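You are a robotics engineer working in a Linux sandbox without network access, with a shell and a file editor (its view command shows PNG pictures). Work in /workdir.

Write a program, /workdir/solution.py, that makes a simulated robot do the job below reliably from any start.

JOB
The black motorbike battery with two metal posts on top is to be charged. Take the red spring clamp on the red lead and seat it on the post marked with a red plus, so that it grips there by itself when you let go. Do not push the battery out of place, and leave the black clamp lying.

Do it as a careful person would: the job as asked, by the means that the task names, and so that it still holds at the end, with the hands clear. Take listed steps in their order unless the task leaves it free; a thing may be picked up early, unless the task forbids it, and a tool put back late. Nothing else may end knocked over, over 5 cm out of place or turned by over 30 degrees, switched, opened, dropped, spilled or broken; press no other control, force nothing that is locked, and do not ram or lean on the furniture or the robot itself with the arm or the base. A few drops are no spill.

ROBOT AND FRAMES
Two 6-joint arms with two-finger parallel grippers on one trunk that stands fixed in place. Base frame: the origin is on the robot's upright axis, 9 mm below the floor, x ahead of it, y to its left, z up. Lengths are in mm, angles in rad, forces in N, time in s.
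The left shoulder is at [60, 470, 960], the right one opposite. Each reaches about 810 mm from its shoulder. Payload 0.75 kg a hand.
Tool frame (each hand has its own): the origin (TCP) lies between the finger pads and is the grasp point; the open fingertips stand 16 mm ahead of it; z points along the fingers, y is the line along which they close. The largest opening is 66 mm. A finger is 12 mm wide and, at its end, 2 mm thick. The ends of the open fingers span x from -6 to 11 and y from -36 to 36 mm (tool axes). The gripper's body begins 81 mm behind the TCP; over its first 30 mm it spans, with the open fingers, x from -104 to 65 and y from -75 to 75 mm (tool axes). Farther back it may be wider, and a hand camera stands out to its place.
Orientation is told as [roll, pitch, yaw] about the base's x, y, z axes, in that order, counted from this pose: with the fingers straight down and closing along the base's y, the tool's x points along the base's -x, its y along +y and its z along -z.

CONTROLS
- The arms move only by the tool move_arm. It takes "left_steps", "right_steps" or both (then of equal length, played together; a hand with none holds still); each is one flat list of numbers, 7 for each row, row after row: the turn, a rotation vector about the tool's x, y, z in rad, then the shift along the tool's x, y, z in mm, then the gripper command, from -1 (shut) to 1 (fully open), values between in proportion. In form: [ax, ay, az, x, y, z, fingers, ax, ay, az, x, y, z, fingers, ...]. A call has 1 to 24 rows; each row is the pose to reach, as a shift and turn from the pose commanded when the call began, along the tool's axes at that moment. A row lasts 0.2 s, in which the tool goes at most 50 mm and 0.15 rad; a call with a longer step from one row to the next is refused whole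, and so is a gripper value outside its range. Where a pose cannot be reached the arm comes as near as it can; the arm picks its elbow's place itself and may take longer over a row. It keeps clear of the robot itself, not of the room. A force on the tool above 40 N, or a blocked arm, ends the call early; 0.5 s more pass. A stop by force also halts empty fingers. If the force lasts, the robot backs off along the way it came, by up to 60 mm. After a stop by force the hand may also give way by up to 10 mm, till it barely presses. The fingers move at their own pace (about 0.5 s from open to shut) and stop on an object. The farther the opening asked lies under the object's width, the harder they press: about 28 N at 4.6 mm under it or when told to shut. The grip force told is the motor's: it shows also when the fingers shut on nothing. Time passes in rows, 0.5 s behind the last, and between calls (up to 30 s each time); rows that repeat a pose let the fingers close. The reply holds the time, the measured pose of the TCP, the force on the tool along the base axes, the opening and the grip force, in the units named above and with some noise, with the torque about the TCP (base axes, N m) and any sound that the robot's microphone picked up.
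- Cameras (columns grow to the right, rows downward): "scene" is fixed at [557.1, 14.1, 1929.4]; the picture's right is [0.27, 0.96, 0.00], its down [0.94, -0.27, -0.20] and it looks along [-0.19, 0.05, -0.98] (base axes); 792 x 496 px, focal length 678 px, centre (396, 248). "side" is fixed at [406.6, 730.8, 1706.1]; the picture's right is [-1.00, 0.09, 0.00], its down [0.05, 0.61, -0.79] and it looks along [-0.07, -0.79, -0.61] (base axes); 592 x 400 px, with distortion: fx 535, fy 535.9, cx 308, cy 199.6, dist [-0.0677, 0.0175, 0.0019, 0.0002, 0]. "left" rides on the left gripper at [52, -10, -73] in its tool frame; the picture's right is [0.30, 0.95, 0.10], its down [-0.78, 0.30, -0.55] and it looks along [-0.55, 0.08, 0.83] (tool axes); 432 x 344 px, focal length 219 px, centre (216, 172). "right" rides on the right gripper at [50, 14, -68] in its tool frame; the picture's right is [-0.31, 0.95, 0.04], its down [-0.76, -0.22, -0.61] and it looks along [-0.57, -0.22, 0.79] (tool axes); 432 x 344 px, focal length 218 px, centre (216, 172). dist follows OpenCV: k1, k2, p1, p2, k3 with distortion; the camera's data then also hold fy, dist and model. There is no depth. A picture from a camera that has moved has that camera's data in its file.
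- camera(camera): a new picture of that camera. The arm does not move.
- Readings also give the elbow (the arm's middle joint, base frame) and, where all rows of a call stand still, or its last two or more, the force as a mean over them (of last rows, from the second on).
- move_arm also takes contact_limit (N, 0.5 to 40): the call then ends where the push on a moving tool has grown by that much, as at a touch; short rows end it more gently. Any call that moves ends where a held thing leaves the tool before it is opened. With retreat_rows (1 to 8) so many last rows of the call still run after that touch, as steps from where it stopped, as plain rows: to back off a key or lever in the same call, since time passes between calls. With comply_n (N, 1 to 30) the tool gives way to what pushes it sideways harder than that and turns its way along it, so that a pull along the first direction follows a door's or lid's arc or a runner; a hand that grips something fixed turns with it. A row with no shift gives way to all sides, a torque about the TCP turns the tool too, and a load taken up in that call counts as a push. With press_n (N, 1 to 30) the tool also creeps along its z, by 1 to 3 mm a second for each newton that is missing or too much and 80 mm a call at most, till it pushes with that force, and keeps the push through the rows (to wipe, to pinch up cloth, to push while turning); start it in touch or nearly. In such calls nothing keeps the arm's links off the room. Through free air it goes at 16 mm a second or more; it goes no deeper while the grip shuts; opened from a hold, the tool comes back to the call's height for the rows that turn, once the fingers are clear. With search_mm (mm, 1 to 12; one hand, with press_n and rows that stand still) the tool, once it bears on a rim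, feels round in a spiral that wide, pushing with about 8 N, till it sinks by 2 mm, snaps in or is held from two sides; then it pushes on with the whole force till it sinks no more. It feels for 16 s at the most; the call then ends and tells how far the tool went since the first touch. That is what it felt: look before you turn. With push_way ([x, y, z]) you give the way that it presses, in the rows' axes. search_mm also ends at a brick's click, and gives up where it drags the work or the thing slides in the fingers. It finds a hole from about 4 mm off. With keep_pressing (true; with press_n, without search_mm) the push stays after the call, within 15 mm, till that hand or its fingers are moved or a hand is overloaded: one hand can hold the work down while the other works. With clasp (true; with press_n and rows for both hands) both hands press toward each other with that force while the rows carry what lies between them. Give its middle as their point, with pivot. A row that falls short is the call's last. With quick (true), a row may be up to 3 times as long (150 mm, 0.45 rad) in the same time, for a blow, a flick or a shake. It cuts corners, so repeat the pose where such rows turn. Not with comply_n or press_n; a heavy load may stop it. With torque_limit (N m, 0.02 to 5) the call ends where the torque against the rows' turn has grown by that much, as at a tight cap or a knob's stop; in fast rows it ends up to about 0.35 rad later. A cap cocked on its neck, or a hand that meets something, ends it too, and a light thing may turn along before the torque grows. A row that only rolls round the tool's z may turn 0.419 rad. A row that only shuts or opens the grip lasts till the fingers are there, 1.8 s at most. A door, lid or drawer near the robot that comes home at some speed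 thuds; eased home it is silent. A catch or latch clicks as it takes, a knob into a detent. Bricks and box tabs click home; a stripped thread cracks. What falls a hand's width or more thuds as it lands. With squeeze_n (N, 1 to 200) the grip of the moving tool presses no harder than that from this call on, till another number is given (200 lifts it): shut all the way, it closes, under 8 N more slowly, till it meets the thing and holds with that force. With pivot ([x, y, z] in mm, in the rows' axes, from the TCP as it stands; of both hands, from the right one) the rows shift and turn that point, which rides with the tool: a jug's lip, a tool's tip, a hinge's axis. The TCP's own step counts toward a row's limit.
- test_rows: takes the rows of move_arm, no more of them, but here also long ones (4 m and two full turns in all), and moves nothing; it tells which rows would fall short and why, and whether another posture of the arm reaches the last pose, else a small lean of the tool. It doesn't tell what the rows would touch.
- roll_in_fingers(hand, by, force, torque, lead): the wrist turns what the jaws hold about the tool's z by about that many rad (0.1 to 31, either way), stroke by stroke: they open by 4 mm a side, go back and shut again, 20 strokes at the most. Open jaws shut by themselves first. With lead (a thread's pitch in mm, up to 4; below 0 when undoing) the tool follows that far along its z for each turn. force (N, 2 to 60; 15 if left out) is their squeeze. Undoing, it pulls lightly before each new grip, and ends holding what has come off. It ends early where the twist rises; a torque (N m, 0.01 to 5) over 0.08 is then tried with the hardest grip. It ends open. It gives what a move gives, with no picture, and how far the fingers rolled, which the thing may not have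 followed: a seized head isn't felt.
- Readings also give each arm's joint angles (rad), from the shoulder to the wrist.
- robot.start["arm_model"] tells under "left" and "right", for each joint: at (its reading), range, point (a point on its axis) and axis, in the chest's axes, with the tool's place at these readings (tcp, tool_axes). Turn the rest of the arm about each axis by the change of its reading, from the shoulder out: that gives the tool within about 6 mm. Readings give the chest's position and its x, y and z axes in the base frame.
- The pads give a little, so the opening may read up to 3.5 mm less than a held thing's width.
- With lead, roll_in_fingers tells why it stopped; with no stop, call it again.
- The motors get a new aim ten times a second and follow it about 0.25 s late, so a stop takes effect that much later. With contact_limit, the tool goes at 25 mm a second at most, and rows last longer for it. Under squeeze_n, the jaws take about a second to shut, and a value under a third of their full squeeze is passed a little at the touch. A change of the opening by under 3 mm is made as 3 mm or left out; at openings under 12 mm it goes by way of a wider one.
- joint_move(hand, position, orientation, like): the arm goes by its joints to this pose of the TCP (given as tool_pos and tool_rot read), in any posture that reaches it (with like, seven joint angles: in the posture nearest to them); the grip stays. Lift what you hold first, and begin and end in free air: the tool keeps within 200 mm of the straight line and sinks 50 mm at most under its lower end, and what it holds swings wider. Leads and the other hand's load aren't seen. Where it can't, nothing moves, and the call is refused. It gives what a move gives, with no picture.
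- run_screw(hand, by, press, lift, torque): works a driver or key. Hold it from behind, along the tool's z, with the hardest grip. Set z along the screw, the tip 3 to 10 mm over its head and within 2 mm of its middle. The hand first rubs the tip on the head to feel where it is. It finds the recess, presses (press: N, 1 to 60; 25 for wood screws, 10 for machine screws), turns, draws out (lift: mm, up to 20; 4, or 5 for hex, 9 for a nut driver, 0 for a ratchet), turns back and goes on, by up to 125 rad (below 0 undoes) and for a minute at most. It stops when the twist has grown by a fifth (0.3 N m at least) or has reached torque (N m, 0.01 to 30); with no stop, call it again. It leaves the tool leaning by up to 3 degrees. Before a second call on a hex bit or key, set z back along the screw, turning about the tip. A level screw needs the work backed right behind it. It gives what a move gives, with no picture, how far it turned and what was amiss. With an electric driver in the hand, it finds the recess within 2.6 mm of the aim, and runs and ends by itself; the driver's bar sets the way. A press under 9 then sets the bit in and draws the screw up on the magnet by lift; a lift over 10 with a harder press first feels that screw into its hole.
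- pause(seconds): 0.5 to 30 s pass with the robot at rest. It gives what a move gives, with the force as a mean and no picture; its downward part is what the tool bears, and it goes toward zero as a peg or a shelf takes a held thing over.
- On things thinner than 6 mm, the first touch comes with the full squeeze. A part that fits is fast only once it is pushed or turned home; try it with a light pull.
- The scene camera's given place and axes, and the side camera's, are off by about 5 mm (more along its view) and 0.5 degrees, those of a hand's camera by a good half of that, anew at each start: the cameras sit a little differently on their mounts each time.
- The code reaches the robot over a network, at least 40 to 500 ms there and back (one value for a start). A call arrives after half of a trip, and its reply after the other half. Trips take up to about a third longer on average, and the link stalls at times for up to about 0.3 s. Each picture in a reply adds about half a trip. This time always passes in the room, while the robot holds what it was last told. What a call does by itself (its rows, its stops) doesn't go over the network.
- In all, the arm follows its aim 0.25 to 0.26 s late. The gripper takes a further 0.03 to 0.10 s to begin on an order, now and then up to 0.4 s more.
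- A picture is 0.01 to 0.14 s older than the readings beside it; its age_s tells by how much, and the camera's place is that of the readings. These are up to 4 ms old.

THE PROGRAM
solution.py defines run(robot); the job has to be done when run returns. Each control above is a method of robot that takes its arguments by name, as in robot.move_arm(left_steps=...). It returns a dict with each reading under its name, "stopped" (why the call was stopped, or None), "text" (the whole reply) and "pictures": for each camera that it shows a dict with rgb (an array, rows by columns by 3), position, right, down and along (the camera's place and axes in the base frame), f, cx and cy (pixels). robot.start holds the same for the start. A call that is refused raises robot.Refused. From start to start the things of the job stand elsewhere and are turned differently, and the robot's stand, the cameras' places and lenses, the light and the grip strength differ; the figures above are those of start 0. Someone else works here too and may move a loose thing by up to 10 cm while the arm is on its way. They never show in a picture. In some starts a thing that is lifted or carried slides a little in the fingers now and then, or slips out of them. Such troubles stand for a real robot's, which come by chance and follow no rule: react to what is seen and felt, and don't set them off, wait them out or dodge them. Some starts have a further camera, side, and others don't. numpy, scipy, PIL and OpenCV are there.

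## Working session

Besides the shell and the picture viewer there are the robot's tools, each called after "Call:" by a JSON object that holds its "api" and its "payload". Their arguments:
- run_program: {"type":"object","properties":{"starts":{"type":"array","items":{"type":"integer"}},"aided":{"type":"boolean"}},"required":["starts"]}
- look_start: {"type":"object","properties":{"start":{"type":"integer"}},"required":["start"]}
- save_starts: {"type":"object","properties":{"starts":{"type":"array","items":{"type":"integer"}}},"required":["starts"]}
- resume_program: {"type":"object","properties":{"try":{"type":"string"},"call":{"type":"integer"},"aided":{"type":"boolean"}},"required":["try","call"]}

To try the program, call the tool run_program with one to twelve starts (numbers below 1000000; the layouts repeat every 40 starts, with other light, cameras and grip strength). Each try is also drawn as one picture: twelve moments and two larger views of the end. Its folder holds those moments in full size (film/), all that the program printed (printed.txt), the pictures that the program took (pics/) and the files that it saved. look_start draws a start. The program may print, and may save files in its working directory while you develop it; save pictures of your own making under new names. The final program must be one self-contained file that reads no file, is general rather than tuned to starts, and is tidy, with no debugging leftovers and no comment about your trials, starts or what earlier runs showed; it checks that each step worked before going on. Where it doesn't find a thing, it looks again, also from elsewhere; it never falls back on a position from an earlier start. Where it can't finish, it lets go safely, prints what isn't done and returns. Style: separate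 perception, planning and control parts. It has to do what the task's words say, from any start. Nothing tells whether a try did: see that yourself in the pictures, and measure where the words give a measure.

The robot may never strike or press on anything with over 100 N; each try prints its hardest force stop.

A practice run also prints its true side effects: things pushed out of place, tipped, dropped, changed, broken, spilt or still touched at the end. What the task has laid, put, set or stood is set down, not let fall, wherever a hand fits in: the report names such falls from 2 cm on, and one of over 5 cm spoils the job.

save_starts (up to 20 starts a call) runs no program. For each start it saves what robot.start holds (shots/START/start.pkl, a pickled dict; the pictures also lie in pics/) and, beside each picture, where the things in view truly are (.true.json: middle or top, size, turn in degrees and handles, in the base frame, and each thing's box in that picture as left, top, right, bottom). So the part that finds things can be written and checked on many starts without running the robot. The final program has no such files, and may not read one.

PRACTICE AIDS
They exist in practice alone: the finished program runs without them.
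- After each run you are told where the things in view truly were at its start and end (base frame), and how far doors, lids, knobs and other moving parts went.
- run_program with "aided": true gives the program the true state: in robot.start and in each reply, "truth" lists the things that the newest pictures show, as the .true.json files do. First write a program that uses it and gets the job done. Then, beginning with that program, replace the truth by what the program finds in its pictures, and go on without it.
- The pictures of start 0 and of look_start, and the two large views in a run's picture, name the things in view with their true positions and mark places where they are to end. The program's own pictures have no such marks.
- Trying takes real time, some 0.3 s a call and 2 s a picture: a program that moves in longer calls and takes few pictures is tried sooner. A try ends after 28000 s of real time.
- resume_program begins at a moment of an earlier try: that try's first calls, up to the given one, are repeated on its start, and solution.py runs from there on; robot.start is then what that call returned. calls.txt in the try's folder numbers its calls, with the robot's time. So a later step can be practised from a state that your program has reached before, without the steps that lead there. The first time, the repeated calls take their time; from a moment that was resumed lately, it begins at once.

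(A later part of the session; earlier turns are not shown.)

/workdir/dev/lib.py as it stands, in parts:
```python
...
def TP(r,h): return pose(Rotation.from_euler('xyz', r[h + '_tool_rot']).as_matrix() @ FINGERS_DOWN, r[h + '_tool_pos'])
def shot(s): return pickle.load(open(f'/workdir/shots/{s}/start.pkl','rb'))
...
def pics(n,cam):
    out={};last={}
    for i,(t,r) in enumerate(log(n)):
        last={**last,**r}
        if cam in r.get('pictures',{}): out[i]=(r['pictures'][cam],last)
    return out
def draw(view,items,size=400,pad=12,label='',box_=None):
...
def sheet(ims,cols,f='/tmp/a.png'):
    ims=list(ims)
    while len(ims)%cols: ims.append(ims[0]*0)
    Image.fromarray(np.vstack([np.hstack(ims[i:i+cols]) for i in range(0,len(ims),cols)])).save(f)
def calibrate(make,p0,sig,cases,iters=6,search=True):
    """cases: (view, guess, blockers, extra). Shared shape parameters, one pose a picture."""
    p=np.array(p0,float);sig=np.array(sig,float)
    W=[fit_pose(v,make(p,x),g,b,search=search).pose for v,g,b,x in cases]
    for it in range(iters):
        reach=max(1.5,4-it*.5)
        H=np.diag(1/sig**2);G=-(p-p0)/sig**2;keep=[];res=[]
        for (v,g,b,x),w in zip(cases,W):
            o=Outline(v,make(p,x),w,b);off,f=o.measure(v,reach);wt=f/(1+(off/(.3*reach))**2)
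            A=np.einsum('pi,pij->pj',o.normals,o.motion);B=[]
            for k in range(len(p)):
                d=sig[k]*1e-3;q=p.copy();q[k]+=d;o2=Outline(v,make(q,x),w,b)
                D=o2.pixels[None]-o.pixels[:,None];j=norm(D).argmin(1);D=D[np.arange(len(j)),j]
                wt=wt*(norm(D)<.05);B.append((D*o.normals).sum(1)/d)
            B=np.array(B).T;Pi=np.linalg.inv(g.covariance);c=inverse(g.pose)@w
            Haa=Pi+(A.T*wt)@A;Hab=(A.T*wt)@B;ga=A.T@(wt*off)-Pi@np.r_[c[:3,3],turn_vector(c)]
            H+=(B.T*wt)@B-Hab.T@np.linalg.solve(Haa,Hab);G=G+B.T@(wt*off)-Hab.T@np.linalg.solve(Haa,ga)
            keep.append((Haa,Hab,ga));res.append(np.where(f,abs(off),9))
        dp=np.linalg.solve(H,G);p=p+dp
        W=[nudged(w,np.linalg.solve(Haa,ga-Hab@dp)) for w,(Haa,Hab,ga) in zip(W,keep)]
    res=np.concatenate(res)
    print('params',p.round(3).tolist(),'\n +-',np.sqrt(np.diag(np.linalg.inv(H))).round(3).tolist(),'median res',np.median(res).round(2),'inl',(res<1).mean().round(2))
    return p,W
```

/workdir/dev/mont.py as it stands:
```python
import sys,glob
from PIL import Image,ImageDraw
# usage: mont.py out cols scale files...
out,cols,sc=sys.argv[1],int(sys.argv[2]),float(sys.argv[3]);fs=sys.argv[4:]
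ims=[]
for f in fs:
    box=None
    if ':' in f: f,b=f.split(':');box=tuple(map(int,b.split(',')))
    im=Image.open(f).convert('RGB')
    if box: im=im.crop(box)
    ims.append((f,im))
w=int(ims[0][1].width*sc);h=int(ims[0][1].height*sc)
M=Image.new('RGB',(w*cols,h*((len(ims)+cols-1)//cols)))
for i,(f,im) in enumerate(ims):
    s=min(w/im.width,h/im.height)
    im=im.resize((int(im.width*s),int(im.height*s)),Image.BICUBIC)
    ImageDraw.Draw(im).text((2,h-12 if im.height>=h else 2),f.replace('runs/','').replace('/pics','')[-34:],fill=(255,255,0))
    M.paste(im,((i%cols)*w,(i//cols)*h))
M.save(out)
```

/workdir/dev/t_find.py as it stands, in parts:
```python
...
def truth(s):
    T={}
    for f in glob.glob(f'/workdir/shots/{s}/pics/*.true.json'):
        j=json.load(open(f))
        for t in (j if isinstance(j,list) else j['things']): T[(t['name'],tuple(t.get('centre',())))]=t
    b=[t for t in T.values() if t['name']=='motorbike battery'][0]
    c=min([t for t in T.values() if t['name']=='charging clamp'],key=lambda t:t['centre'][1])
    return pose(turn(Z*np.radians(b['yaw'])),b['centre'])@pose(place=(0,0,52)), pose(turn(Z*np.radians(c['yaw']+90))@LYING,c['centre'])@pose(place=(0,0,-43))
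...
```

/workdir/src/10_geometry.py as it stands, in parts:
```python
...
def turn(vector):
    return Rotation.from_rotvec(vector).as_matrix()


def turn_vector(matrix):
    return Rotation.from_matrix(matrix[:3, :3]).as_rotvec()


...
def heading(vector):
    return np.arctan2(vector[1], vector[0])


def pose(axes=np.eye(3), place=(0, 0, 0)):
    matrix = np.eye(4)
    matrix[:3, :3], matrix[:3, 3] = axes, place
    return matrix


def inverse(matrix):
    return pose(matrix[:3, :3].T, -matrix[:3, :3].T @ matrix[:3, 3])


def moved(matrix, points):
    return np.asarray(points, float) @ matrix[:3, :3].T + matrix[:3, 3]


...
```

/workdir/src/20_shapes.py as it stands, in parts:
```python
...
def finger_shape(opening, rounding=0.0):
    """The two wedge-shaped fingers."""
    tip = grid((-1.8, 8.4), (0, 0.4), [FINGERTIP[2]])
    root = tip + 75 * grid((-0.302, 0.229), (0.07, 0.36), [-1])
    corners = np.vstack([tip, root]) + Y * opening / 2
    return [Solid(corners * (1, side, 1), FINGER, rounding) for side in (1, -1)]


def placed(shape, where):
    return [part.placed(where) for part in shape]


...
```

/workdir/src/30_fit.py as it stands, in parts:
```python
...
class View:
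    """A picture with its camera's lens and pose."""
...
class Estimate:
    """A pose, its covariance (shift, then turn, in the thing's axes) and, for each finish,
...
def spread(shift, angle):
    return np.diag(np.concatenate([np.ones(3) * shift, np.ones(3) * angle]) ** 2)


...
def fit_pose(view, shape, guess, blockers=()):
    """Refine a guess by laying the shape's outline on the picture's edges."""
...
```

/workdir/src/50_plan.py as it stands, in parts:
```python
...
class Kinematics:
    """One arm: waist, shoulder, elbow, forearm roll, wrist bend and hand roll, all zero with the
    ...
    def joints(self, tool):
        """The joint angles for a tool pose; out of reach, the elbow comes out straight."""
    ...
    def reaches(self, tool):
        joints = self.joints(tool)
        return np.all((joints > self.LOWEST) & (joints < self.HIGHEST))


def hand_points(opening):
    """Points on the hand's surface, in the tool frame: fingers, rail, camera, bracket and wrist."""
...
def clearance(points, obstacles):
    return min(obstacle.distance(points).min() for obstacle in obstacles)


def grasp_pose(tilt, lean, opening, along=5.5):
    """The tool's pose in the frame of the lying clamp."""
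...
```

```bash
cd /workdir/dev && cat > t_plan2.py <<'EOF'
__name__='x';exec(open('t_find.py').read())
for s in (0,5,10,11,15,18,19):
    d=shot(s);B,C=truth(s);obs=placed(BATTERY,B)
    print(s,'jaw',C[:3,3].round(),'post',moved(B,POST_TOP).round(),'yaw',round(heading(B[:3,0])*57.3))
    for h in ('left','right'):
        k=Kinematics(d,h)
        for tilt in (.45,.3,.15,0):
            n=[]
            for a in np.arange(36)*np.pi/18:
                T=B@pose(turn(Z*a),POST_TOP)@grasp_pose(tilt,0,40,9.5-13*tilt)
                c=clearance(moved(T,hand_points(22)),obs[:2]+obs[4:])
                if k.reaches(T) and c>5: n.append(f'{heading(T[:3,2])*57.3:.0f}:e{k.joints(T)[2]:.2f},w{k.joints(T)[4]:.2f},c{c:.0f}')
            if (h=='left')!=(s==19): print('  ',h,tilt,*n[:7])
EOF
python t_plan2.py; cd ..; python dev/mont.py /tmp/a.png 2 1.1 shots/{10,18,11,17,6,13}/pics/*scene.png
```

```text
0 jaw [367.  48. 899.] post [ 528.  -85. 1027.] yaw 55
   left 0.45 -75:e0.49,w0.75,c15 -65:e0.65,w0.54,c15 -55:e0.72,w0.40,c15 -45:e0.72,w0.40,c15 -35:e0.65,w0.53,c15 -25:e0.49,w0.74,c15
   left 0.3 -85:e0.42,w0.86,c17 -75:e0.68,w0.61,c17 -65:e0.82,w0.38,c17 -35:e0.82,w0.37,c17 -25:e0.69,w0.61,c17 -15:e0.43,w0.86,c17
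   left 0.15 -85:e0.57,w0.82,c14 -75:e0.80,w0.59,c14 -65:e0.93,w0.38,c14 -35:e0.93,w0.37,c14 -25:e0.80,w0.59,c14 -15:e0.58,w0.81,c13
   left 0 -85:e0.65,w0.84,c9 -75:e0.86,w0.66,c8 -65:e0.99,w0.50,c9 -55:e1.05,w0.40,c9 -45:e1.05,w0.39,c8 -35:e0.99,w0.50,c9 -25:e0.87,w0.66,c6
5 jaw [334. 197. 887.] post [ 531.   39. 1016.] yaw -18
   left 0.45 -98:e0.62,w1.26,c15 -88:e0.88,w1.04,c15 -78:e1.06,w0.82,c15 -68:e1.18,w0.60,c8
   left 0.3 -108:e0.30,w1.48,c17 -98:e0.73,w1.24,c17 -88:e0.98,w1.03,c17 -78:e1.16,w0.81,c11
   left 0.15 -108:e0.42,w1.47,c14 -98:e0.80,w1.26,c14 -88:e1.04,w1.06,c13 -78:e1.22,w0.87,c8
   left 0 -108:e0.49,w1.48,c9 -98:e0.85,w1.30,c6 -88:e1.08,w1.13,c6
10 jaw [466. 105. 899.] post [ 501. -120. 1024.] yaw -87
   left 0.45 -37:e0.53,w0.59,c8 -27:e0.30,w0.82,c15
   left 0.3 -27:e0.56,w0.65,c11
   left 0.15 -27:e0.70,w0.61,c8 -17:e0.41,w0.85,c13
   left 0 -17:e0.51,w0.85,c6
11 jaw [423.  96. 881.] post [ 426. -177. 1007.] yaw -125
   left 0.45 -75:e0.53,w0.55,c8 -65:e0.61,w0.41,c15 -55:e0.60,w0.42,c15 -45:e0.51,w0.56,c15 -35:e0.27,w0.80,c15
   left 0.3 -45:e0.71,w0.39,c17 -35:e0.54,w0.63,c17
   left 0.15 -45:e0.82,w0.38,c14 -35:e0.67,w0.59,c14 -25:e0.37,w0.83,c14
   left 0 -55:e0.94,w0.39,c6 -45:e0.87,w0.49,c6 -35:e0.73,w0.65,c9 -25:e0.46,w0.84,c8
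15 jaw [363. 191. 882.] post [ 535.    9. 1009.] yaw -17
   left 0.45 -97:e0.48,w1.23,c15 -87:e0.78,w0.99,c15 -77:e0.96,w0.77,c15 -67:e1.09,w0.54,c8
   left 0.3 -97:e0.61,w1.19,c17 -87:e0.89,w0.97,c17 -77:e1.07,w0.75,c11
   left 0.15 -97:e0.70,w1.20,c14 -87:e0.96,w1.00,c13 -77:e1.14,w0.80,c8
   left 0 -107:e0.29,w1.41,c9 -97:e0.75,w1.24,c6 -87:e1.00,w1.06,c6
18 jaw [455. 112. 900.] post [ 543.  -99. 1026.] yaw -66
   left 0.45
   left 0.3
   left 0.15
   left 0
19 jaw [ 599. -295.  893.] post [ 612. -608. 1021.] yaw -68
   right 0.45 2:e1.58,w0.37,c15 12:e1.51,w0.60,c15 22:e1.41,w0.81,c15 32:e1.27,w1.02,c15 42:e1.10,w1.22,c15 52:e0.89,w1.43,c15 62:e0.61,w1.64,c15
   right 0.3 2:e1.67,w0.44,c17 12:e1.60,w0.65,c17 22:e1.49,w0.85,c17 32:e1.34,w1.05,c17 42:e1.17,w1.25,c17 52:e0.96,w1.44,c17 62:e0.68,w1.64,c17
   right 0.15 -8:e1.79,w0.50,c8 2:e1.74,w0.61,c13 12:e1.66,w0.77,c14 22:e1.55,w0.94,c14 32:e1.40,w1.12,c14 42:e1.22,w1.30,c14 52:e1.00,w1.48,c14
   right 0 2:e1.78,w0.81,c6 12:e1.70,w0.93,c6 22:e1.58,w1.06,c9 32:e1.44,w1.21,c8 42:e1.26,w1.37,c9 52:e1.04,w1.53,c9 62:e0.77,w1.69,c8
```

View /tmp/a.png

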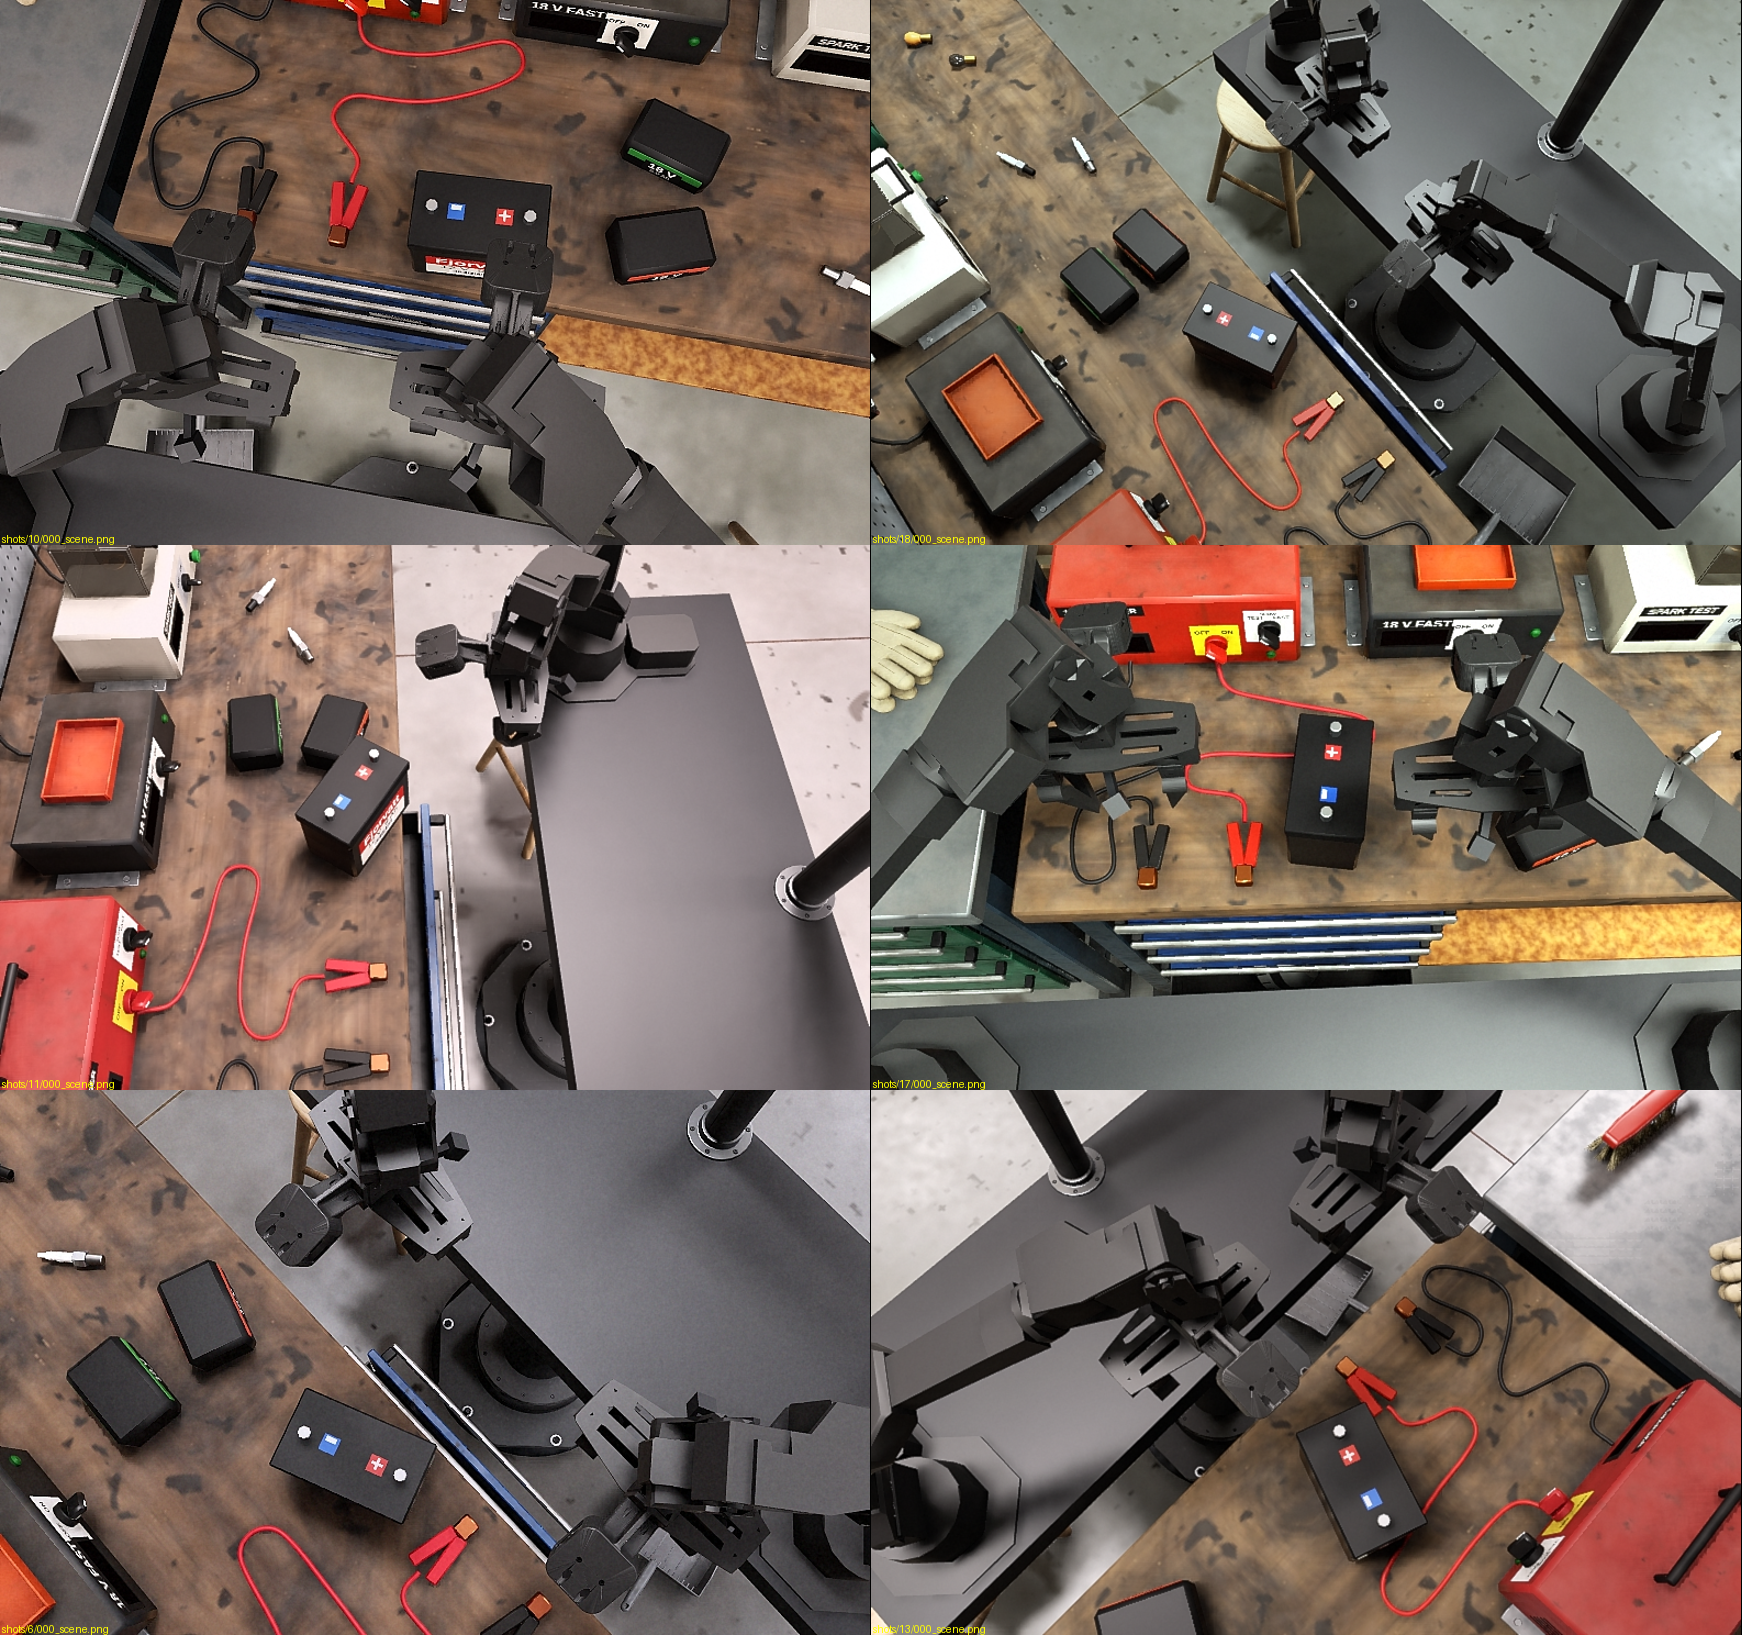

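```bash
cd /workdir/dev && sed -i 's/,search=search)/)/' lib.py && cat > cal_f2.py <<'EOF'
exec(open('lib.py').read())
ims=[]
for n in ('002','009','013','014'):
    for i,(pic,r) in list(pics(n,'left').items())[:4]:
        if r['left_finger_gap']<60: continue
        T=TP(r,'left');v=View(pic);e=fit_pose(v,finger_shape(66),Estimate(T,spread(3,.005)));c=inverse(T)@e.pose
        print(n,i,c[:3,3],turn_vector(c)*57.3,round(e.support[FINGER],2))
        if len(ims)<4: ims.append(draw(v,[(finger_shape(66),e.pose)],430))
S=[]
for s in range(20):
    d=shot(s)
    for h in ('left','right'):
        T=TP(d,h);v=View(d['pictures'][h]);e=fit_pose(v,finger_shape(66),Estimate(T,spread(3,.005)));c=inverse(T)@e.pose
        S.append((e.support[FINGER],len(S),np.r_[c[:3,3],turn_vector(c)*57.3],draw(v,[(finger_shape(66),e.pose)],430,label=f'{s} {h} {c[:3,3]}')))
S.sort(key=lambda x:x[:2]);print([round(float(x[0]),2) for x in S]);D=np.array([x[2] for x in S]);print(D.mean(0),D.std(0),abs(D).max(0))
sheet(ims+[x[3] for x in S[:4]],4)
EOF
python cal_f2.py
```

```text
002 0 [-1.76  2.55 -0.06] [-0.48 -0.01  0.06] 0.9
002 2 [-1.72  2.34  0.48] [-0.46 -0.    0.05] 0.91
002 5 [-1.65  2.8   0.38] [-0.55  0.    0.14] 0.9
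002 8 [-1.46  2.77  1.08] [-0.53  0.02  0.12] 0.94
009 0 [-1.76  2.55 -0.06] [-0.48 -0.01  0.06] 0.9
009 2 [-2.    1.79  0.22] [-0.39 -0.04  0.07] 0.94
009 6 [-1.76  2.62  0.64] [-0.47  0.02  0.04] 0.97
009 9 [-1.85  2.6   0.48] [-0.51  0.05  0.06] 0.97
013 3 [-1.56  2.91  0.85] [-0.44 -0.04  0.13] 0.87
013 6 [-1.39  2.77  0.45] [-0.48  0.03  0.06] 0.96
013 8 [-1.43  2.67  0.27] [-0.47  0.04  0.07] 0.98
014 3 [-1.01  2.56 -0.17] [-0.51  0.03  0.22] 0.84
014 6 [-1.02  2.55 -0.2 ] [-0.44  0.05  0.21] 0.83
014 11 [-1.66  2.45 -0.09] [-0.47 -0.06  0.2 ] 0.67
014 15 [-1.44  2.82 -0.61] [-0.5  -0.09  0.24] 0.84
[0.74, 0.77, 0.79, 0.8, 0.8, 0.8, 0.8, 0.82, 0.82, 0.82, 0.83, 0.83, 0.83, 0.84, 0.84, 0.84, 0.84, 0.85, 0.85, 0.86, 0.86, 0.86, 0.86, 0.87, 0.89, 0.89, 0.89, 0.9, 0.91, 0.91, 0.91, 0.92, 0.92, 0.94, 0.95, 0.95, 0.95, 0.96, 0.96, 0.98]
[-0.01  1.15 -0.1  -0.    0.    0.02] [2.37 2.02 3.01 0.35 0.15 0.19] [6.71 4.97 7.15 0.69 0.37 0.54]
```

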